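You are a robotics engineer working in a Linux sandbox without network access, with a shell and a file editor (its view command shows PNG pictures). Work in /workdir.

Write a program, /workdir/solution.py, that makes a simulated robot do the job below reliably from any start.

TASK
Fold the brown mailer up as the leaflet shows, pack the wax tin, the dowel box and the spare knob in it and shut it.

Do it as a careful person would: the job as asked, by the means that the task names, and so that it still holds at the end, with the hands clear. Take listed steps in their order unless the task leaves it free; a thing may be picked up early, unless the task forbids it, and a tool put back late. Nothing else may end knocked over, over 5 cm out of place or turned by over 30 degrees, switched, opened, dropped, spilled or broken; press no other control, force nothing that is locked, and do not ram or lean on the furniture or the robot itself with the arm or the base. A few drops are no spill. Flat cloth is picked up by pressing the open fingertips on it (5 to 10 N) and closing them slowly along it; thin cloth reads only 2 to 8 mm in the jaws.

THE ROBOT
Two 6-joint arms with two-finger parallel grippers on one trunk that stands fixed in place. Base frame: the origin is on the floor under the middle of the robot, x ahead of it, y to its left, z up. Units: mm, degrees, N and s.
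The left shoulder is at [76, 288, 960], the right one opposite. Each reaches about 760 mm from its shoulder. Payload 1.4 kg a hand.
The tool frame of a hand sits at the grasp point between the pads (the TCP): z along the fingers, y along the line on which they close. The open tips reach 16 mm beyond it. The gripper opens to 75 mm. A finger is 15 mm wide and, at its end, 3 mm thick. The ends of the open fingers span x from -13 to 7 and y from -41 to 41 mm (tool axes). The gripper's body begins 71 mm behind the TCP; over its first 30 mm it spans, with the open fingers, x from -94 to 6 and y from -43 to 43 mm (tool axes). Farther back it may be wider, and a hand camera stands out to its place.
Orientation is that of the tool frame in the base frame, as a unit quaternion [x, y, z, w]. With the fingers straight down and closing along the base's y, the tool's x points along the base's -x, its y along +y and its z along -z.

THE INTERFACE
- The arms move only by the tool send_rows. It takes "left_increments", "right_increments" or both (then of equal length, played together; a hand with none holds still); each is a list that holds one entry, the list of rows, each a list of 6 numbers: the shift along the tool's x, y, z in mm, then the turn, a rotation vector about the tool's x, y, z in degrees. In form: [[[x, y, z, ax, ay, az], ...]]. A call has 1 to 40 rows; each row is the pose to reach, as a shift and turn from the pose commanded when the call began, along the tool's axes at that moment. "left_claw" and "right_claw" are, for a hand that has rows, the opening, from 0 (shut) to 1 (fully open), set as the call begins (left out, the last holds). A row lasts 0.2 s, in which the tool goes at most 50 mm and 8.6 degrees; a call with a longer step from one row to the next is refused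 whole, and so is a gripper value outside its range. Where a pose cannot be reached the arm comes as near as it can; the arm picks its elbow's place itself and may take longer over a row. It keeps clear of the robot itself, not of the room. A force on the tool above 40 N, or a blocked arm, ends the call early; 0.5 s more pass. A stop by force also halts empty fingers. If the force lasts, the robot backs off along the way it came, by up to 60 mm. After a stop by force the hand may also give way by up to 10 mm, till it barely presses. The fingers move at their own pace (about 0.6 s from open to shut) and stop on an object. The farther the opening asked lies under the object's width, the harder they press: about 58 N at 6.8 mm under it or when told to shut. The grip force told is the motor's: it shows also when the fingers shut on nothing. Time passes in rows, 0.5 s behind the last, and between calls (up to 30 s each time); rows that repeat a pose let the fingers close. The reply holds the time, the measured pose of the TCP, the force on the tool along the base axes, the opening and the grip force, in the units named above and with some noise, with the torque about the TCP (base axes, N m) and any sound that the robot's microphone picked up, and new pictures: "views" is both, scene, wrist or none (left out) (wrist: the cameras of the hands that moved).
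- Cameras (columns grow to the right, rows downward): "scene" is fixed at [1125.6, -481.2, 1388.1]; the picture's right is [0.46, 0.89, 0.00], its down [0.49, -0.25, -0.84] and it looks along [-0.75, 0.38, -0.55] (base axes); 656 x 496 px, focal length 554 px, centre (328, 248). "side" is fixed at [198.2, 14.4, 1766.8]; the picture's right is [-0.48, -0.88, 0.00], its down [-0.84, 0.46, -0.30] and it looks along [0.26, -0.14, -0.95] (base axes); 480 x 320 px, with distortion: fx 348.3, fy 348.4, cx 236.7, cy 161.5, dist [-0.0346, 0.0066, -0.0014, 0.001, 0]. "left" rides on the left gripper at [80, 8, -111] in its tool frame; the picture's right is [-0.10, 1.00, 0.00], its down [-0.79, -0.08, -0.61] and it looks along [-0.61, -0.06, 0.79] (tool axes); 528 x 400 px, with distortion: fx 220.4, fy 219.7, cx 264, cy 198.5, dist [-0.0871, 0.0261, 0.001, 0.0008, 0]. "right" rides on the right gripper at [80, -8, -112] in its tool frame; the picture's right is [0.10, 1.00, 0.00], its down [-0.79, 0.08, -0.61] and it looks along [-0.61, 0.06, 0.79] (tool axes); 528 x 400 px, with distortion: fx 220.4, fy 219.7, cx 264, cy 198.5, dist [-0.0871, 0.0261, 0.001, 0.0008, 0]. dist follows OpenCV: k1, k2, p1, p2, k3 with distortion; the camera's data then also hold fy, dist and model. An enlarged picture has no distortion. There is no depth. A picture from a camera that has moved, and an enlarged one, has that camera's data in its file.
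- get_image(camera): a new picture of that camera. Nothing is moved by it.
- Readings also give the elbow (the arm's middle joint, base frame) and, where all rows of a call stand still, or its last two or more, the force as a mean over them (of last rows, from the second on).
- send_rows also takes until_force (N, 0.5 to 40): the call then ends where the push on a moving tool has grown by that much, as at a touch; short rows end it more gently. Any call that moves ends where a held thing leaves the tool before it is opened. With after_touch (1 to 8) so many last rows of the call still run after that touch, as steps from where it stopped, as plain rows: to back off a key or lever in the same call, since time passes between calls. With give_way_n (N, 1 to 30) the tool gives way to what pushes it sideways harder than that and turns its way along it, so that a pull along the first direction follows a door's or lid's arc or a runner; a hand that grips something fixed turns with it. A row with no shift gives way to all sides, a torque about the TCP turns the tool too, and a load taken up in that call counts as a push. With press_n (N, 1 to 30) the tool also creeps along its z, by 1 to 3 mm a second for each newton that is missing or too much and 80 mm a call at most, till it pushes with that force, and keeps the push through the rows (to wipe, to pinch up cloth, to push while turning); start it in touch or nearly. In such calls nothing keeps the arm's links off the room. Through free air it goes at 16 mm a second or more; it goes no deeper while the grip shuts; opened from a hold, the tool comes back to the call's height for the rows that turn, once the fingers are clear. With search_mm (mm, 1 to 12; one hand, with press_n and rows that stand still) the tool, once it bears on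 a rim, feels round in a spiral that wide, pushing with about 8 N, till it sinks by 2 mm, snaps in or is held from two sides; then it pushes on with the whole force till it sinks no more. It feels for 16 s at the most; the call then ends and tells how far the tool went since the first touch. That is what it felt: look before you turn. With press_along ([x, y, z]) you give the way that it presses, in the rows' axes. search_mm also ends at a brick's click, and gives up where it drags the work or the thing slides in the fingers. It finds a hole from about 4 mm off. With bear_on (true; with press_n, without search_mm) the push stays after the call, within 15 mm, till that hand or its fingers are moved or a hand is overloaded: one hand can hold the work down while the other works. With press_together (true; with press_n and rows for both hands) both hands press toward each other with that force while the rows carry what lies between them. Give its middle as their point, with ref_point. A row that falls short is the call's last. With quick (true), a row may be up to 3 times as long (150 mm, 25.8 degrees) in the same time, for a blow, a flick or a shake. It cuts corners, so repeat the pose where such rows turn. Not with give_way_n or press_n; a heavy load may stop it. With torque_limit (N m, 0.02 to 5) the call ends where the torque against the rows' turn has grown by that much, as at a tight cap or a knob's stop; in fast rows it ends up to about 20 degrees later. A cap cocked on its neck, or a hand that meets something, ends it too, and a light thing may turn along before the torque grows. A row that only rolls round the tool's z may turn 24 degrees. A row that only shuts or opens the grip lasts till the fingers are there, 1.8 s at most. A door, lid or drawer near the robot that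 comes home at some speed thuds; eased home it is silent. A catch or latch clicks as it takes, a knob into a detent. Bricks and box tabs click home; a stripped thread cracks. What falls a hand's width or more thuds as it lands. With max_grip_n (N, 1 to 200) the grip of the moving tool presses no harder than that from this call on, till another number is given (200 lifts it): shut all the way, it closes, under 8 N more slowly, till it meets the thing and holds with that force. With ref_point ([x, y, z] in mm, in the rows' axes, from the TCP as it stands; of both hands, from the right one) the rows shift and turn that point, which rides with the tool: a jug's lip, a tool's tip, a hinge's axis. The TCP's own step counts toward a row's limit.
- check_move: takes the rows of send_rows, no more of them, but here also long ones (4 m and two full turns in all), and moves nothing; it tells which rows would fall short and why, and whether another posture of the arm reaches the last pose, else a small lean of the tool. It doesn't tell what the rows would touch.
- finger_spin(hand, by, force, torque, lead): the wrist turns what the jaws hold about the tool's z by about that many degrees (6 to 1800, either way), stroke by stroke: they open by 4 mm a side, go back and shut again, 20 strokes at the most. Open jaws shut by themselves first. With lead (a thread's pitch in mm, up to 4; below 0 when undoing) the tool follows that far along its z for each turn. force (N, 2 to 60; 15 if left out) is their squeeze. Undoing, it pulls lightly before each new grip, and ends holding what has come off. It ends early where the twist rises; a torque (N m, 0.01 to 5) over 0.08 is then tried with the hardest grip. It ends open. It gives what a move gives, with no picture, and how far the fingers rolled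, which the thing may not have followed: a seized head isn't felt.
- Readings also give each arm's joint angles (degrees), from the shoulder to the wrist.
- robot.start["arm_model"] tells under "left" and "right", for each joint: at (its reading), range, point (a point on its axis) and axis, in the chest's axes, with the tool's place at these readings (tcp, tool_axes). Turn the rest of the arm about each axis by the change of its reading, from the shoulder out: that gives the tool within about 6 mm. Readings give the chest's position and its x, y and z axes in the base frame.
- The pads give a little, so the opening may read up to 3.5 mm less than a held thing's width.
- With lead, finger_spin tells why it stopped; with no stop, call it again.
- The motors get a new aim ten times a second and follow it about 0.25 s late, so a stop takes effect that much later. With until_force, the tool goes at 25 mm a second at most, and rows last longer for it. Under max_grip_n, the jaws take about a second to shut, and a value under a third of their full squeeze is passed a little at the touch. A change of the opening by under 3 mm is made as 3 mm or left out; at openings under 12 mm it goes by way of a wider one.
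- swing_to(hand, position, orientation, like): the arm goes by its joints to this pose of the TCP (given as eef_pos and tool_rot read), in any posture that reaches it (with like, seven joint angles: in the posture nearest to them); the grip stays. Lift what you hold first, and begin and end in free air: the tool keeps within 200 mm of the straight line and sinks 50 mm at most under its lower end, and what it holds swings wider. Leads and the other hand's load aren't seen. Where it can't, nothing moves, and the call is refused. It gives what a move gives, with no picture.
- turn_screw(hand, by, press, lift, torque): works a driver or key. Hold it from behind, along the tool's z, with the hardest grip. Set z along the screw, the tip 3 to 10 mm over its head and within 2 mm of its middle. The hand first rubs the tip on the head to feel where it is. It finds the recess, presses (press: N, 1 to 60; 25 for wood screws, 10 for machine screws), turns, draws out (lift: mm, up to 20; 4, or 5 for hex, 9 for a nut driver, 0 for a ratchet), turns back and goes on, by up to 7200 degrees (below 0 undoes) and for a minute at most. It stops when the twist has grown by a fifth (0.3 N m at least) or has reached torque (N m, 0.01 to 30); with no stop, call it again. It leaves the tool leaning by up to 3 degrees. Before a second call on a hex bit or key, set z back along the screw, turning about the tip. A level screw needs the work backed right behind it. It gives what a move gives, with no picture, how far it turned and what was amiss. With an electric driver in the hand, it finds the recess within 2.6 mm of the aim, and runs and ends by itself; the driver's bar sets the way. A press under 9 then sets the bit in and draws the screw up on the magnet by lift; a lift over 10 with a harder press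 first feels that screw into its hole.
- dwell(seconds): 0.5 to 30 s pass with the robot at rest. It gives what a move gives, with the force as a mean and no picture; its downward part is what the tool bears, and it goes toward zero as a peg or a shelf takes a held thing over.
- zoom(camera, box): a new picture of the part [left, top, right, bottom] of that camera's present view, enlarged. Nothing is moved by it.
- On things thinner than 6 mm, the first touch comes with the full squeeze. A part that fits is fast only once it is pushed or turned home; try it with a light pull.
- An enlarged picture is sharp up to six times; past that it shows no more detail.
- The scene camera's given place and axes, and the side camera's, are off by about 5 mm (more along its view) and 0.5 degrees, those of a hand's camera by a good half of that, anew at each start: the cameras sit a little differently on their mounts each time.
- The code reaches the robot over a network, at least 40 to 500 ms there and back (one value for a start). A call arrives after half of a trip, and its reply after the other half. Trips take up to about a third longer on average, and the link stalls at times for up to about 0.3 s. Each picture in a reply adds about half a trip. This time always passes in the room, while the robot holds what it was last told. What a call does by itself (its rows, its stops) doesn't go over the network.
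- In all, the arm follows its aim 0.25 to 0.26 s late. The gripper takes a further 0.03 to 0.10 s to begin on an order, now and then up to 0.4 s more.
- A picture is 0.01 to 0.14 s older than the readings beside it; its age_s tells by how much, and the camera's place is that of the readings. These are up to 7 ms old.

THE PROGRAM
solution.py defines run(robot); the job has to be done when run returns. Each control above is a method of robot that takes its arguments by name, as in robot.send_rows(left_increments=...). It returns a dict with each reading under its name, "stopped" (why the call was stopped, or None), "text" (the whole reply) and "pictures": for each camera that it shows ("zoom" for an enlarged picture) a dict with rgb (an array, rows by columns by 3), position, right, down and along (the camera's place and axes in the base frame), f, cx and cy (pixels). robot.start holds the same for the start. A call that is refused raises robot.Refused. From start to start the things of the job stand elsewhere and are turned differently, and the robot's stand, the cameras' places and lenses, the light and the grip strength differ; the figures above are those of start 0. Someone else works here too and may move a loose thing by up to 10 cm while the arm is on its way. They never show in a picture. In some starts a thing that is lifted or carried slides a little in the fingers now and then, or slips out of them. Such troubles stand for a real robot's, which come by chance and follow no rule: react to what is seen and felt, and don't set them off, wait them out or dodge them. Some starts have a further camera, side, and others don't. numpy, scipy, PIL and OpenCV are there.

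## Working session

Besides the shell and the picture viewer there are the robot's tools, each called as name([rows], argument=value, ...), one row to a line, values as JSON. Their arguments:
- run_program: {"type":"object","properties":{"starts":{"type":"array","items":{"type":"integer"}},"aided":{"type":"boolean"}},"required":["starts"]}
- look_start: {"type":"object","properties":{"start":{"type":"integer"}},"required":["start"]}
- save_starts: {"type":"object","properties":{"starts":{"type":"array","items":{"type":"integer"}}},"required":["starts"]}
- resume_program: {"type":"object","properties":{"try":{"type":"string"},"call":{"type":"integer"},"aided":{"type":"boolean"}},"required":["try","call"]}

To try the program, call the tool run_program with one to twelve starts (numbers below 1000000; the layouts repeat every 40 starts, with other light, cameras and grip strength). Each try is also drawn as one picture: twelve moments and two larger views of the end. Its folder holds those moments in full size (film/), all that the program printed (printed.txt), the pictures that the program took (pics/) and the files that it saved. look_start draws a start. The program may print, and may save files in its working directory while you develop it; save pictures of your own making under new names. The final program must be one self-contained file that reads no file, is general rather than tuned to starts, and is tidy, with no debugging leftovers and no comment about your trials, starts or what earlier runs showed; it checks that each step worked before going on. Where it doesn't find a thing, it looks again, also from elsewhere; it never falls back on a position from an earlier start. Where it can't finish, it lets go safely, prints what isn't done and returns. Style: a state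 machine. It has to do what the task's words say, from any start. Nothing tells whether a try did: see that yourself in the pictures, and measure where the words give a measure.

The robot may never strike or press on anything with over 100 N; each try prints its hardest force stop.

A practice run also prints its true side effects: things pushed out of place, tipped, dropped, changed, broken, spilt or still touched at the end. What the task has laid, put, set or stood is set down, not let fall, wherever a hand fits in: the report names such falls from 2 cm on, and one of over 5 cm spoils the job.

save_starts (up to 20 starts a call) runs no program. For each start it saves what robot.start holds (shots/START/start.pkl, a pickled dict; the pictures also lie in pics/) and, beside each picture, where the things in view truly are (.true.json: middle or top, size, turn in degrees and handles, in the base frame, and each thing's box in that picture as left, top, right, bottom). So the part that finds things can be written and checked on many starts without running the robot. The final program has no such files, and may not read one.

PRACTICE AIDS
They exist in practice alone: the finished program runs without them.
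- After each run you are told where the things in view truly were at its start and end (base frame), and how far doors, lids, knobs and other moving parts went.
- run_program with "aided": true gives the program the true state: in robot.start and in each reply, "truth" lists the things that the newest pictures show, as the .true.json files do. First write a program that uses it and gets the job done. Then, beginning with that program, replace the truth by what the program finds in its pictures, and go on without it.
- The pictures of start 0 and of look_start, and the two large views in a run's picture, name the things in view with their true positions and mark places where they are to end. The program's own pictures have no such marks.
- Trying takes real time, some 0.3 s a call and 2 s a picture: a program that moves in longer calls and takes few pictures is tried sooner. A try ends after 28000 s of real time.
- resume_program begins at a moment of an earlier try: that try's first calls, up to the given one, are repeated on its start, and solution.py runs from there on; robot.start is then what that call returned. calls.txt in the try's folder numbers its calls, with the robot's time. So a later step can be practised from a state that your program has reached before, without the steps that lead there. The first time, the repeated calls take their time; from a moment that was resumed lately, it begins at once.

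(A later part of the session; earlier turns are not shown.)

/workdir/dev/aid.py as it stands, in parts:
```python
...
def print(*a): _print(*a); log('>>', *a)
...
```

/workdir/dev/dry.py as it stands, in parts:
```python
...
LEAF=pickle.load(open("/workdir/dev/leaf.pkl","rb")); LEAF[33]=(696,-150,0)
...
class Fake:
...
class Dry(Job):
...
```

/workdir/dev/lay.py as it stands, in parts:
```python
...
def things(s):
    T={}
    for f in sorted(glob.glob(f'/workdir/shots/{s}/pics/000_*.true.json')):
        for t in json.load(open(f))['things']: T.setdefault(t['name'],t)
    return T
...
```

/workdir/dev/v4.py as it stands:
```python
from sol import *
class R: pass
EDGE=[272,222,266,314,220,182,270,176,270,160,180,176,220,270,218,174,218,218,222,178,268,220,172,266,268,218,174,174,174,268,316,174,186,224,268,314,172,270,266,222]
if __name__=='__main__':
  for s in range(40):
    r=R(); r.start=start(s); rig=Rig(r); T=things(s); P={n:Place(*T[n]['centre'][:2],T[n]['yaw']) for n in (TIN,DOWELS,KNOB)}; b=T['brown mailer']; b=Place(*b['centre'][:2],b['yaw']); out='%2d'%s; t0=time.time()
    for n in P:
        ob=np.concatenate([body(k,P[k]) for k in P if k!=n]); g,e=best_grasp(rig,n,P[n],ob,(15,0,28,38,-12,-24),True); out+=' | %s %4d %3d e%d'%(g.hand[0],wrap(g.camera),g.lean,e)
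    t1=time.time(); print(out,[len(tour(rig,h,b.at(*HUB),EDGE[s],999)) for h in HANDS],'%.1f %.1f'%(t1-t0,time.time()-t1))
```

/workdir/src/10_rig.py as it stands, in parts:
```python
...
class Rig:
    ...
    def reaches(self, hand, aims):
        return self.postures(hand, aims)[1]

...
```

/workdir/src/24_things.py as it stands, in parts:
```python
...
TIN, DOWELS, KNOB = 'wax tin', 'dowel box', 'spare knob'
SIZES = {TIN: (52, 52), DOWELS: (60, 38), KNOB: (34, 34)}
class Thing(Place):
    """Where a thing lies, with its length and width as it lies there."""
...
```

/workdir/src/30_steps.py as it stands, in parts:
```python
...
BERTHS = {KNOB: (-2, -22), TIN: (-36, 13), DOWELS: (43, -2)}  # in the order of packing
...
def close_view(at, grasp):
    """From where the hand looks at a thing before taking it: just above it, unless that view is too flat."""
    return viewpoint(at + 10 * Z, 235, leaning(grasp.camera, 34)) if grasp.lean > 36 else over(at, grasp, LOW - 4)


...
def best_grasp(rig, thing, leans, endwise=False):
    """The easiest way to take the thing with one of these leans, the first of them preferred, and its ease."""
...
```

```bash
cd /workdir && cat src/24_things.py src/26_eyes.py; cat dev/t13.py; cat runs/089_start70/printed.txt; ls runs/089_start70
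```

```text
# ------------------------------------------------------------------ seeing the other things

TIN, DOWELS, KNOB = 'wax tin', 'dowel box', 'spare knob'
SIZES = {TIN: (52, 52), DOWELS: (60, 38), KNOB: (34, 34)}


class Thing(Place):
    """Where a thing lies, with its length and width as it lies there."""

    def __init__(self, x, y, yaw, size):
        super().__init__(x, y, yaw)
        self.size, self.oblong = size, size[0] > 1.3 * size[1]

    def turn_from(self, other):
        return wrap(2 * (self.yaw - other.yaw)) / 2 * self.oblong

    def rim(self, margin=0):
        """Points on the rim of its top."""
        square = grid(np.linspace(-1, 1, 5), (-1, 0, 1)) if self.oblong else np.array(rings(1))
        return np.array([self.at(x, y, 20) for x, y in square * (vec(*self.size) / 2 + margin)])


def patch(inside, outside, height):
    """Points and weights that score 1 where a colour fills the inside and is missing from the outside."""
    points = np.concatenate([inside, outside])
    return (np.c_[points, np.full(len(points), height)],
            np.r_[np.full(len(inside), 1 / len(inside)), np.full(len(outside), -1 / len(outside))])


def rings(*radii):
    return [(radius * cos(angle), radius * sin(angle)) for radius in radii for angle in range(0, 360, 30)]


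def whiteness(sight):
    return ramp(-sight.tint, .05, .15) * ramp(sight.light, -.2, .3)


def redness(sight):
    return ramp(sight.red - .5 * sight.yellow, .08, .2)


def marks(name, sight):
    """The colours that a thing shows in this sight, and where it shows them."""
    if name == TIN:
        return [(sight, ramp(-sight.red, .14, .3), *patch(rings(15, 20), rings(26, 31), 20))]
    if name == KNOB:
        return [(sight, redness(sight) / 2, *patch(rings(5, 10, 15), rings(19, 24, 29), height)) for height in (7, 19)]
    lengthwise = np.linspace(-27, 27, 7)
    stripe, stripe_rim = grid(lengthwise, (12, 16)), np.r_[grid(lengthwise, (5, 23)), grid((-37, -33, 33, 37), (12, 16))]
    label, label_rim = grid(lengthwise, (-16, -5, 6)), np.r_[grid(lengthwise, (-23, 14)), grid((-34, 34), (-14, -5, 4))]
    return [(sight, ramp(-sight.yellow - sight.red, .3, .52), *patch(stripe, stripe_rim, 20)),
            (sight, whiteness(sight) / 2, *patch(label, label_rim, 20))]


def find_thing(name, sights, near=None, reach=130):
    """The thing, if it shows its top somewhere on the table or near a point, or None."""
    evidence = [mark for sight in sights for mark in marks(name, sight)]
    xs, ys = ((np.arange(170, 800, 7), np.arange(-600, 600, 7)) if near is None else
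              (around(near[0], reach, 5), around(near[1], reach, 5)))
    place, _ = sweep(evidence, xs, ys, range(0, 360, 20) if name == DOWELS else [0])
    for reach, step in ((10, 2.5), (3, .75)):
        yaws = around(place.yaw, 2 * reach, 2 * step) if name == DOWELS else [0]
        place, score = sweep(evidence, around(place.origin[0], reach, step), around(place.origin[1], reach, step), yaws)
    return Thing(*place.origin[:2], place.yaw, SIZES[name]) if score > .45 else None


def find_fallen(name, sight, near, box, others):
    """The thing, with any side up, in a view from above: the nearest patch of its colour and size, or None."""
    xs, ys = around(near[0], 170, 1), around(near[1], 170, 1)
    points = grid(xs, ys, [TABLE + 12])
    if name == KNOB:
        mask = sample(redness(sight), sight.project(points), 1.) > .4
    else:  # inside the mailer the light is browner
        inside = (abs(box.local(points)[:, :2]) < (90, 52)).all(1)
        mask = sample(sight.tint, sight.project(points), -1.) < np.where(inside, .03, -.11)
    mask = mask.reshape(len(xs), -1).astype(np.uint8)
    for other in others:
        cv2.fillConvexPoly(mask, cv2.convexHull((other.rim(4)[:, 1::-1] - (ys[0], xs[0])).astype(np.int32)), 0)
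    mask = cv2.morphologyEx(mask, cv2.MORPH_OPEN, np.ones((7, 7), np.uint8))
    found = []
    for outline in cv2.findContours(mask, cv2.RETR_EXTERNAL, cv2.CHAIN_APPROX_SIMPLE)[0]:
        (y, x), (a, b), angle = cv2.minAreaRect(outline)
        whole = 0 < outline.min() and outline.max() < len(xs) - 1
        if whole and .75 < max(a, b) / SIZES[name][0] < 1.3 and min(a, b) > 14:
            found.append(Thing(xs[0] + x, ys[0] + y, 90 * (a > b) - angle, (max(a, b), min(a, b))))
    return min(found, key=lambda thing: np.linalg.norm(thing.origin - near), default=None)


def bare_table(sight):
    """1 where the sight shows the table, and -1 where it shows the floor or something else as grey."""
    return ((abs(sight.tint) < .08) & (sight.light > -.7)).astype(np.float32) - (sight.tint < GREY_TINT)


def find_edge(sights):
    """The x of the table's near edge."""
    ys = np.arange(-480, 481, 20)
    points, weights = patch(grid((4, 12, 24), ys), grid((-4, -12, -24), ys), 0)
    evidence = [(sight, bare_table(sight), points, weights) for sight in sights]
    return sweep(evidence, np.arange(120, 400, 2), [0], [0])[0].origin[0]


def on_leaflet(across, up):
    """Points on the leaflet, a white A3 card that leans back by 30 degrees."""
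    return grid(across, up) @ vec((0, 1, 0), (sin(30), 0, cos(30)))


def find_leaflet(sights):
    """Points that cover the leaflet, which is told by its foot on the table; none if it isn't seen."""
    across = np.linspace(-195, 195, 11)
    face = on_leaflet(across, (6, 16, 40, 120))
    table = np.r_[grid((-22, -8), across, [0]), grid((0, 15), (-235, -222, 222, 235), [0])]
    points = np.r_[face, table]
    signs = np.r_[np.ones(len(face)), -np.ones(len(table))] / len(points)
    evidence = [(sight, whiteness(sight) - bare_table(sight).clip(0), points, signs) for sight in sights]
    place, _ = sweep(evidence, np.arange(450, 950, 12), np.arange(-300, 300, 30), range(-25, 26, 5))
    x, y, _ = place.origin
    place, score = sweep(evidence, around(x, 15, 3), around(y, 40, 8), around(place.yaw, 6, 1.5))
    cover = on_leaflet(np.linspace(-215, 215, 19), np.linspace(0, 300, 13))
    return place.origin + cover @ place.axes.T if score > .4 else np.zeros((0, 3))


# ------------------------------------------------------------------ the cameras and their calibration

ARM_DOUBT = np.r_[[2] * 6, 4, 4, 4, 2, 2, 2, [1] * 6, 3, 3, 3, .4, .4, .4]  # as Arm.errors
STAND_DOUBT = np.r_[[1e-3] * 18, 5, 5, 9, .5, .5, .5]
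ROUGH_SLACK = vec(10, 10, 10, 3, 3, 3)
LENS = vec(80, 0, -111)  # where a hand's camera is
SCATTER = vec(.4, .4, .4, .07, .07, .07)  # what is left of a camera's error when all of these are known

# A camera's place as it is given, and the hand that carries it.
Mount = namedtuple('Mount', 'camera position axes tcp tool sensitivity')
# A camera's place in the blank's frame as a picture shows it, and the root of the information on that.
Fix = namedtuple('Fix', 'mount position axes weight')


def leaning(camera, lean, sideways=0):
    """The hand leaned toward its camera; its jaws are level unless it also leans sideways."""
    return spin(camera * Z) @ spin(lean * Y) @ spin(sideways * X) @ upright(0)


def viewpoint(target, distance, axes):
    """The aim from which a hand's camera sees the target past the fingers."""
    return Aim(target - axes @ (distance * vec(-sin(16), 0, cos(16)) + LENS - TIP), axes)


def overhead(rig, hand, target):
    """The steepest view of the target that the hand has room for, or None."""
    home = unit((rig.arms[hand].pivots[0] - target) * vec(1, 1, 0))
    for slant, distance, sideways, camera, lean in grid((0, 12, 24, 40), (330, 270), (0, -14, 14, -26, 26),
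                                                        (90, 60, 120, 150), (-18, -28)):
        toward = cos(slant) * Z + sin(slant) * home
        axes = spin(slant * np.cross(Z, home)) @ leaning(camera * OUTWARD[hand], lean, sideways)
        aim = Aim(target + distance * toward - axes @ (LENS - TIP), axes)
        (q,), margin = rig.postures(hand, [aim])
        if margin > 8 and rig.room(hand, q, OPEN, rig.obstacles).min() > 25:
            return aim
    return None


class Eyes:
    """Takes the pictures, and learns from the flat blank where the cameras and the hands truly are."""

    def __init__(self, rig):
        self.rig, self.tints = rig, {}
        self.stands = [camera for camera in rig.robot.start['pictures'] if camera not in HANDS]
        self.errors = {camera: np.zeros(24) for camera in self.stands}
        self.errors.update({hand: arm.errors for hand, arm in rig.arms.items()})

    def true_pose(self, mount):
        errors = self.errors[mount.camera]
        error = mount.sensitivity @ errors[:18]
        twist = spin(error[3:])
        return (mount.tcp + error[:3] + twist @ (mount.position - mount.tcp + mount.tool @ errors[18:21]),
                twist @ spin(mount.tool @ errors[21:]) @ mount.axes)

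    def develop(self, camera, picture):
        sight = Sight(camera, picture, self.tints.get(camera))
        self.tints[camera] = sight.table_tint
        carrier = ((*self.rig.read_pose(camera), self.rig.arms[camera].sensitivity(self.rig.joints(camera)))
                   if camera in HANDS else (sight.position, sight.axes, np.zeros((6, 18))))
        sight.mount = Mount(camera, sight.position, sight.axes, *carrier)
        sight.position, sight.axes = self.true_pose(sight.mount)
        return sight

    def take(self, camera):
        return self.develop(camera, self.rig.call('get_image', camera=camera)['pictures'][camera])

    def take_close(self, camera, points):
        """An enlarged picture of these points and their surroundings, or a whole one if they fill it."""
        lens = self.rig.robot.start['pictures'][camera]
        position, axes = lens['position'], np.array([lens['right'], lens['down'], lens['along']]).T
        if camera in HANDS:
            tcp, tool = self.rig.pose(camera)
            first = self.rig.read_pose(camera, self.rig.robot.start)
            position, axes = tcp + tool @ first[1].T @ (position - first[0]), tool @ first[1].T @ axes
        rays = (points - position) @ axes
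        pixels = lens['f'] * rays[:, :2] / np.maximum(rays[:, 2:], 1) + (lens['cx'], lens['cy'])
        margin, size = 55 * lens['f'] / np.median(rays[:, 2]), vec(*lens['rgb'].shape[1::-1])
        low, high = np.clip(pixels.min(0) - margin, 0, size), np.clip(pixels.max(0) + margin, 0, size)
        if (high - low).min() < 30 or ((high - low) / size).max() > .85:
            return self.take(camera)
        reply = self.rig.call('zoom', camera=camera, box=[int(edge) for edge in (*low, *high)])
        return self.develop(camera, reply['pictures']['zoom'])

    @staticmethod
    def fix(blank, sight, turn):
        """Where the sight's camera is, told by the blank's outline; None if that isn't clear."""
        blank = copy.deepcopy(blank)
        if turn:
            aim_roughly(blank, sight, turn)
        information = fit(blank, [sight], doubt(.01, .01), ROUGH_SLACK, (20, 12, 8, 5, 3, 2, 2))[-6:, -6:]
        votes, _ = agreement(blank, [sight])
        if len(votes) < 50 or votes.mean() < .5:
            return None
        scatter = np.linalg.inv(information + 1e-6 * np.eye(6)) + np.diag(SCATTER ** 2)
        return Fix(sight.mount, blank.box.local(sight.position), blank.box.axes.T @ sight.axes,
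                   np.linalg.inv(np.linalg.cholesky(scatter)))

    def adjust(self, blank, fixes):
        """Finds the errors, and the blank's place, that explain the fixes. Returns how far off each stays."""
        cameras = list(self.errors)
        prior = np.concatenate([[1e-4] * 3] + [(ARM_DOUBT if camera in HANDS else STAND_DOUBT) ** -2.
                                               for camera in cameras])
        for turn in range(6):
            known = np.concatenate([np.zeros(3), *self.errors.values()])
            information, pull, misses = np.diag(prior), -prior * known, []
            for fix in fixes:
                mount, box = fix.mount, blank.box
                position, axes = self.true_pose(mount)
                miss = fix.weight @ np.r_[box.at(*fix.position) - position, turn_of(box.axes @ fix.axes @ axes.T)]
                lever, slopes = np.eye(6), np.zeros((6, len(prior)))
                lever[:3, 3:] = -skew(position - mount.tcp) * RAD
                slopes[:2, :2], slopes[:, 2] = -np.eye(2), -np.r_[np.cross(Z, position - box.origin) * RAD, Z]
                first = 3 + 24 * cameras.index(mount.camera)
                slopes[:, first:first + 24] = np.c_[lever @ mount.sensitivity, block_diag(mount.tool, mount.tool)]
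                slopes = fix.weight @ slopes
                misses.append(np.linalg.norm(miss))
                trust = 1 / (1 + (misses[-1] / 4) ** 2) if turn > 1 else 1
                information += trust * slopes.T @ slopes
                pull += trust * slopes.T @ miss
            step = np.linalg.solve(information, pull)
            blank.state[:3] += step[:3]
            for errors, change in zip(self.errors.values(), step[3:].reshape(-1, 24)):
                errors += change
        return np.array(misses)


def tour(rig, hand, target, count=17):
    """Views of the target from postures of the arm that are as unlike each other as can be, in a handy order."""
    aims, postures = [], []
    for camera, lean, sideways, distance in grid(np.arange(55, 200, 18), (-10, 8, 26, 42), (-24, 0, 24), (235, 330)):
        aim = viewpoint(target, distance, leaning(camera * OUTWARD[hand], lean, sideways))
        (q,), margin = rig.postures(hand, [aim])
        middles, radii = rig.arms[hand].balls(q, OPEN)
        if (margin > 14 and (middles[:, 2] - radii).min() > TABLE + 45
                and rig.room(hand, q, OPEN, rig.obstacles).min() > 40):
            aims.append(aim)
            postures.append(q)
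    apart = cdist(postures, postures)
    chosen = [int(np.argmin(cdist([rig.joints(hand)], postures)))]
    while len(chosen) < min(count, len(aims)):
        chosen.append(int(np.argmax(apart[chosen].min(0))))
    order = [chosen.pop(0)]
    while chosen:
        order.append(chosen.pop(np.argmin(apart[order[-1], chosen])))
    return [aims[k] for k in order]
from dry import *
rb=Fake(23,np.random.default_rng(0)); j=rb.job=Dry(rb); j.mailer.box=FOLDING
for k in (FRONT,BACK): j.mailer[k]=89
for s_ in (1,-1):
    for k,v in ((FRONT_EAR,90),(BACK_EAR,90),(OUTER,90),(TOP,88),(INNER,92)): j.mailer[k,s_]=v
lf=Place(*LEAF[23]); j.leaflet=lf.origin+on_leaflet(np.linspace(-215,215,19),np.linspace(0,300,13))@lf.axes.T; print(LEAF[23]); j.note_obstacles()
for x in (230,300,385,460,550,640):
    row=[]
    for y in (1,50,110,200,300,420,520):
        a=overhead(j.rig,LEFT,vec(x,y,TABLE))
        if a is None: row.append('   -   '); continue
        cam=a.at+a.axes@vec(80,0,-127); d=unit(cam-vec(x,y,TABLE)); r=-d@a.axes@np.array([[-.1,1,0],[-.79,-.08,-.61],[-.61,-.06,.79]]).T; row.append('%2.0f/%4.0f(%4.0f,%4.0f)'%(np.degrees(np.arccos(min(1,d[2]))),np.degrees(np.arctan2(a.axes[1,0],a.axes[0,0])),220*r[0]/r[2],220*r[1]/r[2]))
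    print(x,*row)
In "clear": a move was stopped (stopped in row 4 (left hand): the held thing left the tool; the commanded pose is now the measured one).
In "clear": a hand cannot reach [ 680. -311.  854.].
In "clear": a hand cannot reach [ 675. -309.  854.].
In "clear": a hand cannot reach [ 675. -311.  854.].
In "clear": a hand cannot reach [ 675. -310.  854.].
In "clear": a hand cannot reach [ 675. -310.  854.].
Could not set the dowel box aside. Not done: folding the mailer, packing the spare knob, packing the wax tin, packing the dowel box, shutting the lid.
calls.txt
film
film.png
pics
printed.txt
solution.py
```

```bash
cd /workdir && cat dev/dry.py | head -120; tail -20 runs/089_start70/calls.txt
```

```text
"""Kinematic dry run of the state machine: reach, arm-arm, beam, leaflet and table clearance."""
import sol, sys, collections
from sol import *
from v4 import EDGE
LEAF=pickle.load(open("/workdir/dev/leaf.pkl","rb")); LEAF[33]=(696,-150,0)
LIM=5
class Refused(Exception): pass
class Fake:
    Refused=Refused
    def __init__(s,n,rng):
        s.start=dict(start(n)); s.rng=rng; s.edge=EDGE[n%40]; s.t=0; s.worst={}; s.r={k:v for k,v in s.start.items() if k not in ('pictures','arm_model')}
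        s.arms={h:Arm(s.start['arm_model'][h],vec(*s.start['chest position'])) for h in HANDS}; s.held={}
        s.cmd={h:(vec(*s.r[h+'_eef_pos']),Rotation.from_quat(s.r[h+'_tool_rot']).as_matrix()) for h in HANDS}; s.q={h:vec(*s.r[h+'_joint angles'])[JOINTS]*RAD for h in HANDS}
    def note(s,kind,v,lim):
        f=sys._getframe(1); names=[]
        while f: names.append(f.f_code.co_name); f=f.f_back
        names=[n for n in names if n not in ('note','send_rows','call','play','move','go','<module>','run','one','<lambda>','grip','shift')]
        key=(kind,'<'.join(names[:3]))
        if v<lim: s.worst[key]=min(s.worst.get(key,999),v)
        return names
    def balls(s,h):
        a=s.job.rig.arms[h]; q2=s.q[h]
        m,r=a.balls(q2,s.r[h+'_gripper_width']); p=a.forward(q2)[3]
        return np.r_[m,np.linspace(p[1],p[2],5)[1:-1]],np.r_[r,[38]*3]
    def send_rows(s,**k):
        hands=[h for h in HANDS if h+'_increments' in k]; base=dict(s.cmd); n=len(k[hands[0]+'_increments'][0]); assert n<=40
        for h in hands:
            if h+'_claw' in k: s.r[h+'_gripper_width']=max(75*k[h+'_claw'],s.held.get(h,0))
        for i in range(n):
            for h in hands:
                row=vec(*k[h+'_increments'][0][i]); new=base[h][0]+base[h][1]@row[:3],base[h][1]@spin(row[3:])
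                assert np.linalg.norm(new[0]-s.cmd[h][0])<50.01 and np.linalg.norm(turn_of(new[1].T@s.cmd[h][1]))<8.61
                s.cmd[h]=new; q,m=s.arms[h].inverse(*new,s.q[h]); m=s.arms[h].margin(q) if m else -99; s.note('jump',-np.abs(q-s.q[h]).max()/RAD,-35); s.q[h]=q; L=s.arms[h].limits; names=s.note('limit %s j%d'%(h,np.argmin(np.minimum(q-L[:,0],L[:,1]-q))),m,LIM)
            B={h:s.balls(h) for h in HANDS}
            s.note('arms',(cdist(B[LEFT][0],B[RIGHT][0])-B[LEFT][1][:,None]-B[RIGHT][1]).min(),8)
            for h in hands:
                m,r=B[h]; d=(np.linalg.norm(m-np.clip(m,*BEAM),axis=1)-r)[:-3]; s.note('beam %s b%d'%(h,d.argmin()),d.min(),5)
                s.note('table',(m[6:,2]-r[6:]).min()-TABLE,-25*('push_front_up' in names))
                s.note('leaflet',(cdist(m,s.job.leaflet).min(1)-r).min(),12)
                if 'swing' in names or 'swing_apart' in names:
                    ob=s.job.rig.obstacles
                    if len(ob): s.note('things',(cdist(m,ob).min(1)-r).min(),0)
        s.t+=.2*n+.7
        for h in hands:
            s.r[h+'_eef_pos'],s.r[h+'_tool_rot']=s.cmd[h][0],Rotation.from_matrix(s.cmd[h][1]).as_quat(); j=np.zeros(7); j[JOINTS]=s.q[h]/RAD; s.r[h+'_joint angles']=j
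        return dict(s.r,stopped=None,text='heard: click, click')
    def swing_to(s,**k): return dict(s.r,stopped=None,text='')
    def dwell(s,seconds): s.t+=seconds; return dict(s.r,stopped=None,text='')
class FEyes:
    stands=[]
    def take(s,c): return None
class Dry(Job):
    def survey(j):
        j.edge=j.rig.robot.edge; j.note_obstacles()
        for h in HANDS:
            j.rig.park(OTHER[h])
            for aim in tour(j.rig,h,j.mailer.box.at(*HUB))+[lookout(h)]: j.rig.swing(h,aim,OPEN,hold=2)
        j.rig.swing_apart({h:lookout(h) for h in HANDS}); return j.clear
    def glance(j,hands,reach=35):
        rng=j.rig.robot.rng
        for c,(_,l,_) in j.unsure.items(): j.mailer[c]=max(l,min(j.mailer[c],20)+8) if c==FRONT and l<15 else l+rng.uniform(-3,3)
        if len(hands)>1: j.mailer.state[:3]+=rng.normal(0,1,3)*(vec(8,8,2) if j.mailer[BACK]<45 or abs(j.mailer[FRONT]-42)<5 else vec(2,2,.7))
        for c in j.unsure:
            if c[0]==OUTER and rng.random()<.3: j.mailer[c]=51; j.mailer[TOP,c[1]]=35; j.mailer[INNER,c[1]]=70
        j.unsure={}; j.note_obstacles(); return True
def one(n,skip=False):
    rng=np.random.default_rng(n); rb=Fake(n%40,rng); j=rb.job=Dry(rb); j.eyes=FEyes(); T=things(n%40); P={k:Thing(*T[k]['centre'][:2],T[k]['yaw'] if k==DOWELS else 0,SIZES[k]) for k in BERTHS}
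    b=T['brown mailer']; j.mailer.box=Place(*b['centre'][:2],b['yaw'])
    for h in HANDS: j.rig.arms[h].errors[:]=rng.normal(0,1,24)*ARM_DOUBT*.6; j.rig.settle(h)
    lf=Place(*LEAF[n%40]); j.leaflet=lf.origin+on_leaflet(np.linspace(-215,215,19),np.linspace(0,300,13))@lf.axes.T
    last=[None]; out=[]
    def ft(name,sights,near=None,reach=0): last[0]=name; return P[name]
    def pu(rig,at,g): rb.held[g.hand]=g.across-1; last.append((g.camera,P[last[0]].yaw,last[0])); _pu(rig,at,g)
    def sd(rig,at,g,way=()): c,y,nm=last[-1]; _sd(rig,at,g,way); rb.held[g.hand]=0; P[nm]=Thing(*at[:2],y+g.camera-c if nm==DOWELS else 0,SIZES[nm])
    sol.find_thing,sol.pick_up,sol.set_down=ft,pu,sd; sol.print=lambda s: out.append(s)
    class S:
        def project(s,p): return p
    sol.bare_table=lambda s:None; sol.sample=lambda im,p,o=0:(p[:,0]>rb.edge)*1.; j.eyes.take=lambda c:S()
    if skip: j.edge=rb.edge; j.survey=j.clear; j.note_obstacles()
    if skip=='late':
        j.survey=j.square_front; j.mailer.box=Place(FOLDING.origin[0]+rng.uniform(-15,15),rng.uniform(-15,15),-90+rng.uniform(-6,6)); j.mailer[FRONT]=42; j.mailer[BACK]=71
        P.update({TIN:Thing(430,440,0,SIZES[TIN]),KNOB:Thing(430,-440,0,SIZES[KNOB]),DOWELS:Thing(520,-420,200,SIZES[DOWELS])}); j.things=dict(P); j.note_obstacles()
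    j.run(); return rb,j,out
_pu,_sd=sol.pick_up,sol.set_down
def job(a):
    rb,j,out=one(*a); return a[0],rb.t,rb.worst,out,{k:v for k,v in j.tries.items() if v>1}
if __name__=='__main__':
    from multiprocessing import Pool
    W=collections.defaultdict(list)
    for n,t,worst,out,tries in Pool(2).imap(job,[(n,sys.argv[2] if len(sys.argv)>2 else '') for n in eval(sys.argv[1])]):
        c=collections.Counter(re.sub(r'\[.*','',o) for o in out if not o.startswith('The mailer is f'))
        if c or tries.get('turn the blank',0)>5: print(n,'e%d t%d'%(EDGE[n%40],t),tries,dict(c),[o for o in out if '[' in o][:1])
        for k,v in worst.items(): W[k].append((round(v),n))
    for k,v in sorted(W.items()): print(*k,len(v),sorted(v)[:3])
208 349.1 s send_rows
209 352.2 s send_rows
210 353.6 s send_rows
211 355.0 s send_rows
212 358.1 s send_rows
213 359.3 s send_rows
214 360.3 s send_rows
215 361.5 s send_rows
216 361.8 s zoom
217 362.1 s zoom
218 362.5 s zoom
219 362.9 s zoom
220 366.5 s send_rows
221 367.6 s send_rows
222 367.9 s get_image
223 368.2 s get_image
224 368.6 s get_image
225 368.9 s get_image
226 376.5 s send_rows
227 377.7 s send_rows
```

View /workdir/runs/089_start70/film.png

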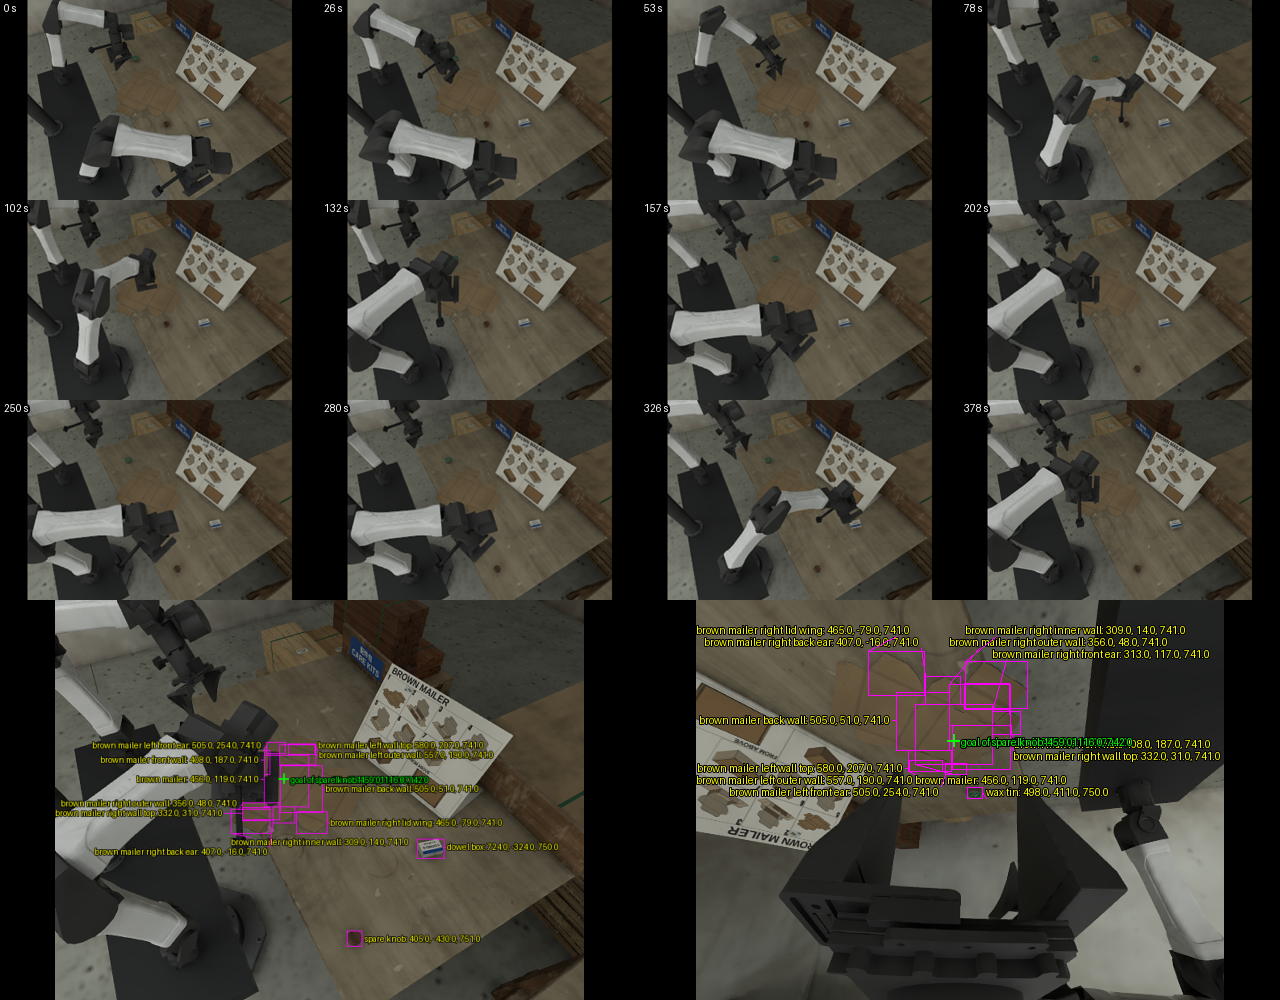

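```bash
cd /workdir/dev && cat > t14.py <<'EOF'
from dry import *
P=[]
for n in range(40):
    T=things(n)
    for k in BERTHS: P.append((k,n,*np.round(T[k]['centre'][:2]),round(T[k]['yaw'])))
for k in BERTHS:
    Q=[p for p in P if p[0]==k]
    d=[np.hypot(p[2]-76,abs(p[3])-288) for p in Q]
    print(k,'x',min(p[2] for p in Q),max(p[2] for p in Q),'y',min(p[3] for p in Q),max(p[3] for p in Q),'minabs y',min(abs(p[3]) for p in Q))
    print('  far',[(round(d[i]),)+Q[i][1:] for i in np.argsort(d)[-6:]])
    print('  near',[(round(d[i]),)+Q[i][1:] for i in np.argsort(d)[:5]])
print({n:tuple(np.round(LEAF[n])) for n in range(40)})
EOF
python t14.py | sed 's/np.float64//g; s/np.int64//g'
```

```text
spare knob x 234.0 690.0 y -496.0 -39.0 minabs y 39.0
  far [(525, 24, (595.0), (-367.0), -118), (535, 14, (610.0), (-313.0), -134), (546, 39, (607.0), (-163.0), -167), (549, 20, (620.0), (-213.0), -7), (612, 29, (684.0), (-214.0), -50), (632, 17, (690.0), (-139.0), -43)]
  near [(208, 7, (249.0), (-172.0), 2), (226, 1, (288.0), (-211.0), -2), (235, 18, (307.0), (-247.0), 66), (235, 5, (234.0), (-462.0), -177), (238, 21, (309.0), (-338.0), 171)]
wax tin x 256.0 675.0 y 35.0 503.0 minabs y 35.0
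  far [(493, 3, (566.0), (342.0), -134), (498, 5, (505.0), (35.0), -41), (504, 24, (580.0), (270.0), 141), (512, 18, (588.0), (287.0), 1), (524, 0, (598.0), (244.0), -177), (621, 6, (675.0), (125.0), 85)]
  near [(180, 27, (256.0), (288.0), 151), (202, 32, (256.0), (196.0), -147), (241, 39, (293.0), (393.0), -161), (261, 11, (337.0), (273.0), -59), (264, 31, (340.0), (275.0), 5)]
dowel box x 245.0 673.0 y -488.0 -148.0 minabs y 148.0
  far [(495, 3, (570.0), (-324.0), -114), (503, 11, (577.0), (-330.0), -76), (505, 21, (551.0), (-460.0), 164), (541, 6, (615.0), (-239.0), -83), (569, 35, (640.0), (-363.0), 53), (597, 30, (673.0), (-289.0), 166)]
  near [(182, 15, (245.0), (-356.0), 139), (193, 9, (268.0), (-310.0), -151), (208, 16, (284.0), (-293.0), 24), (272, 2, (333.0), (-199.0), 154), (286, 7, (355.0), (-351.0), -78)]
{0: ((735.0), (-90.0), (-6.0)), 1: ((681.0), (-8.0), (-8.0)), 2: ((759.0), (158.0), (-3.0)), 3: ((777.0), (-52.0), (-6.0)), 4: ((666.0), (-60.0), (6.0)), 5: ((627.0), (-226.0), (-8.0)), 6: ((708.0), (-128.0), (-12.0)), 7: ((651.0), (38.0), (-5.0)), 8: ((750.0), (44.0), (-5.0)), 9: ((573.0), (68.0), (-16.0)), 10: ((657.0), (-60.0), (2.0)), 11: ((660.0), (22.0), (3.0)), 12: ((693.0), (-36.0), (-5.0)), 13: ((753.0), (74.0), (-7.0)), 14: ((684.0), (-166.0), (-8.0)), 15: ((627.0), (-172.0), (-2.0)), 16: ((684.0), (-8.0), (8.0)), 17: ((666.0), (134.0), (2.0)), 18: ((705.0), (-82.0), (-4.0)), 19: ((612.0), (22.0), (-5.0)), 20: ((735.0), (-30.0), (-2.0)), 21: ((675.0), (-158.0), (-5.0)), 22: ((615.0), (-22.0), (-8.0)), 23: ((720.0), (-148.0), (4.0)), 24: ((729.0), (98.0), (-8.0)), 25: ((678.0), (-90.0), (-2.0)), 26: ((675.0), (98.0), (-2.0)), 27: ((594.0), (-52.0), (2.0)), 28: ((621.0), (-14.0), (-6.0)), 29: ((765.0), (90.0), (-2.0)), 30: ((789.0), (-68.0), (10.0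)), 31: ((621.0), (0.0), (-2.0)), 32: ((618.0), (-30.0), (0.0)), 33: ((696), (-150), (0)), 34: ((744.0), (84.0), (5.0)), 35: ((759.0), (-120.0), (2.0)), 36: ((603.0), (-98.0), (-14.0)), 37: ((729.0), (0.0), (-12.0)), 38: ((741.0), (166.0), (2.0)), 39: ((693.0), (22.0), (-4.0))}
```

```bash
cd /workdir/dev && cat > t15.py <<'EOF'
from dry import *
rb=Fake(30,np.random.default_rng(0)); j=rb.job=Dry(rb); rig=j.rig
L=(22, 10, 0, 30, 38, 45, -12, -24)
print('round: ease/lean/camera/closeview margin')
for x in (180,200,230,260,640,670,700,730,760,790):
    row=[]
    for y in (-1,-100,-200,-300,-400,-500,-590):
        th=Thing(x,y,0,SIZES[TIN]); g,e=best_grasp(rig,th,L,True)
        row.append('%4.0f/%3d/%4d/%3.0f'%(e,g.lean,g.camera,rig.reaches(g.hand,[close_view(th.origin,g)])))
    print(x,*row,sep=' | ')
print('oblong: worst over yaw')
for x in (180,200,230,260,640,670,700,730,760,790):
    row=[]
    for y in (-100,-200,-300,-400,-500,-590):
        r=[]
        for yaw in (0,15,30,45,60,75):
            th=Thing(x,y,yaw,SIZES[DOWELS]); g,e=best_grasp(rig,th,L,True); r.append((e,rig.reaches(g.hand,[close_view(th.origin,g)])))
        row.append('%4.0f/%4.0f'%tuple(np.min(r,0)))
    print(x,*row,sep=' | ')
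print(EDGE)
EOF
time python t15.py
```

```text
Still running in the background as job /tmp/bash_jobs.1000/856d4de3094d (pid 8828).
```

```bash
cat /tmp/bash_jobs.1000/856d4de3094d/stdout /tmp/bash_jobs.1000/856d4de3094d/stderr; cat /tmp/bash_jobs.1000/856d4de3094d/rc; ps aux --sort=-%cpu | head -5
```

```text
round: ease/lean/camera/closeview margin
180 |   23/-24/-180/ 36 |   24/-24/-180/ 42 |   24/-24/-180/ 43 |    5/-24/-150/ 36 |   24/-24/-180/ 43 |   25/  0/-180/ 38 |   25/ 22/-165/ 31
200 |   25/-24/-195/ 42 |   25/-24/-180/ 40 |   25/-24/-165/ 41 |   24/-24/-150/ 41 |   25/-24/-165/ 44 |   25/ 10/-180/ 35 |   25/ 22/-165/ 34
230 |   24/ 38/ -45/ 24 |   25/-12/-120/ 42 |   25/-12/-120/ 44 |   25/-12/-120/ 31 |   25/-12/-120/ 28 |   25/ 22/-150/ 33 |   25/ 22/-165/ 40
260 |   25/ 22/-105/ 51 |   25/ 22/ -90/ 35 |   25/ 22/ -75/ 29 |   25/  0/-120/ 30 |   25/ 22/-135/ 27 |   25/ 22/-150/ 38 |   25/ 22/-150/ 28
640 |   15/ 45/-150/ 15 |   25/ 38/-150/ 37 |   25/ 30/-165/ 26 |   25/ 30/-165/ 29 |   25/ 38/-150/ 29 |   25/ 38/-180/ 33 |   15/ 45/-180/ -0
670 |  -99/ 45/-150/-99 |   15/ 45/-150/ 20 |   25/ 38/-165/ 35 |   25/ 38/-165/ 37 |   25/ 38/-180/ 35 |   15/ 45/-180/ 16 |    6/ 45/-210/-99
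700 | -199/ 22/-150/-99 |   12/ 45/-165/ -7 |   15/ 45/-150/  9 |   15/ 45/-150/  4 |   15/ 45/-165/  5 |   11/ 45/-195/ -7 | -199/ 22/-150/-99
730 | -199/ 22/-150/-99 | -199/ 22/-150/-99 |    3/ 45/-165/-99 |   12/ 45/-180/ -6 |    3/ 45/-195/-99 | -199/ 22/-150/-99 | -199/ 22/-150/-99
760 | -199/ 22/-150/-99 | -199/ 22/-150/-99 | -199/ 22/-150/-99 | -199/ 22/-150/-99 | -199/ 22/-150/-99 | -199/ 22/-150/-99 | -199/ 22/-150/-99
790 | -199/ 22/-150/-99 | -199/ 22/-150/-99 | -199/ 22/-150/-99 | -199/ 22/-150/-99 | -199/ 22/-150/-99 | -199/ 22/-150/-99 | -199/ 22/-150/-99
oblong: worst over yaw
180 |   -5/  32 |   -5/  34 |   -5/  33 |    2/  34 |   23/  33 |   25/  29
200 |   12/  30 |   12/  39 |   12/  38 |   15/  39 |   24/  35 |   24/  26
230 |   18/  26 |   22/  28 |   25/  31 |   24/  28 |   24/  26 |   25/  30
260 |   24/  33 |   24/  26 |   25/  28 |   24/  26 |   25/  30 |   25/  28
640 |   15/  11 |   25/  25 |   25/  28 |   25/  25 |   15/  11 | -199/ -99
670 | -104/ -99 |   15/  10 |   15/   6 |   15/  10 | -104/ -99 | -199/ -99
700 | -199/ -99 | -104/ -99 | -199/ -99 | -104/ -99 | -199/ -99 | -199/ -99
730 | -199/ -99 | -199/ -99 | -199/ -99 | -199/ -99 | -199/ -99 | -199/ -99
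760 | -199/ -99 | -199/ -99 | -199/ -99 | -199/ -99 | -199/ -99 | -199/ -99
790 | -199/ -99 | -199/ -99 | -199/ -99 | -199/ -99 | -199/ -99 | -199/ -99
[272, 222, 266, 314, 220, 182, 270, 176, 270, 160, 180, 176, 220, 270, 218, 174, 218, 218, 222, 178, 268, 220, 172, 266, 268, 218, 174, 174, 174, 268, 316, 174, 186, 224, 268, 314, 172, 270, 266, 222]

real	11m0.781s
user	10m59.916s
sys	0m0.063s
0
USER       PID %CPU %MEM    VSZ   RSS TTY      STAT START   TIME COMMAND
root         1  0.5  0.3  67468 14164 ?        S<Ll 02:05   2:54 /process_api --firecracker-init --addr 0.0.0.0:2024 --max-ws-buffer-size 32768 --block-local-connections --log-vsock-port 5002 --control-vsock-port 5001 --listen-vsock-port 2024 --tcp-readiness-only --auth-required
root      7883  0.5  0.0      0     0 ?        I    09:18   0:31 [kdamond.0]
root      8083  0.0  0.0      0     0 ?        I    09:50   0:01 [kworker/1:0-events]
```

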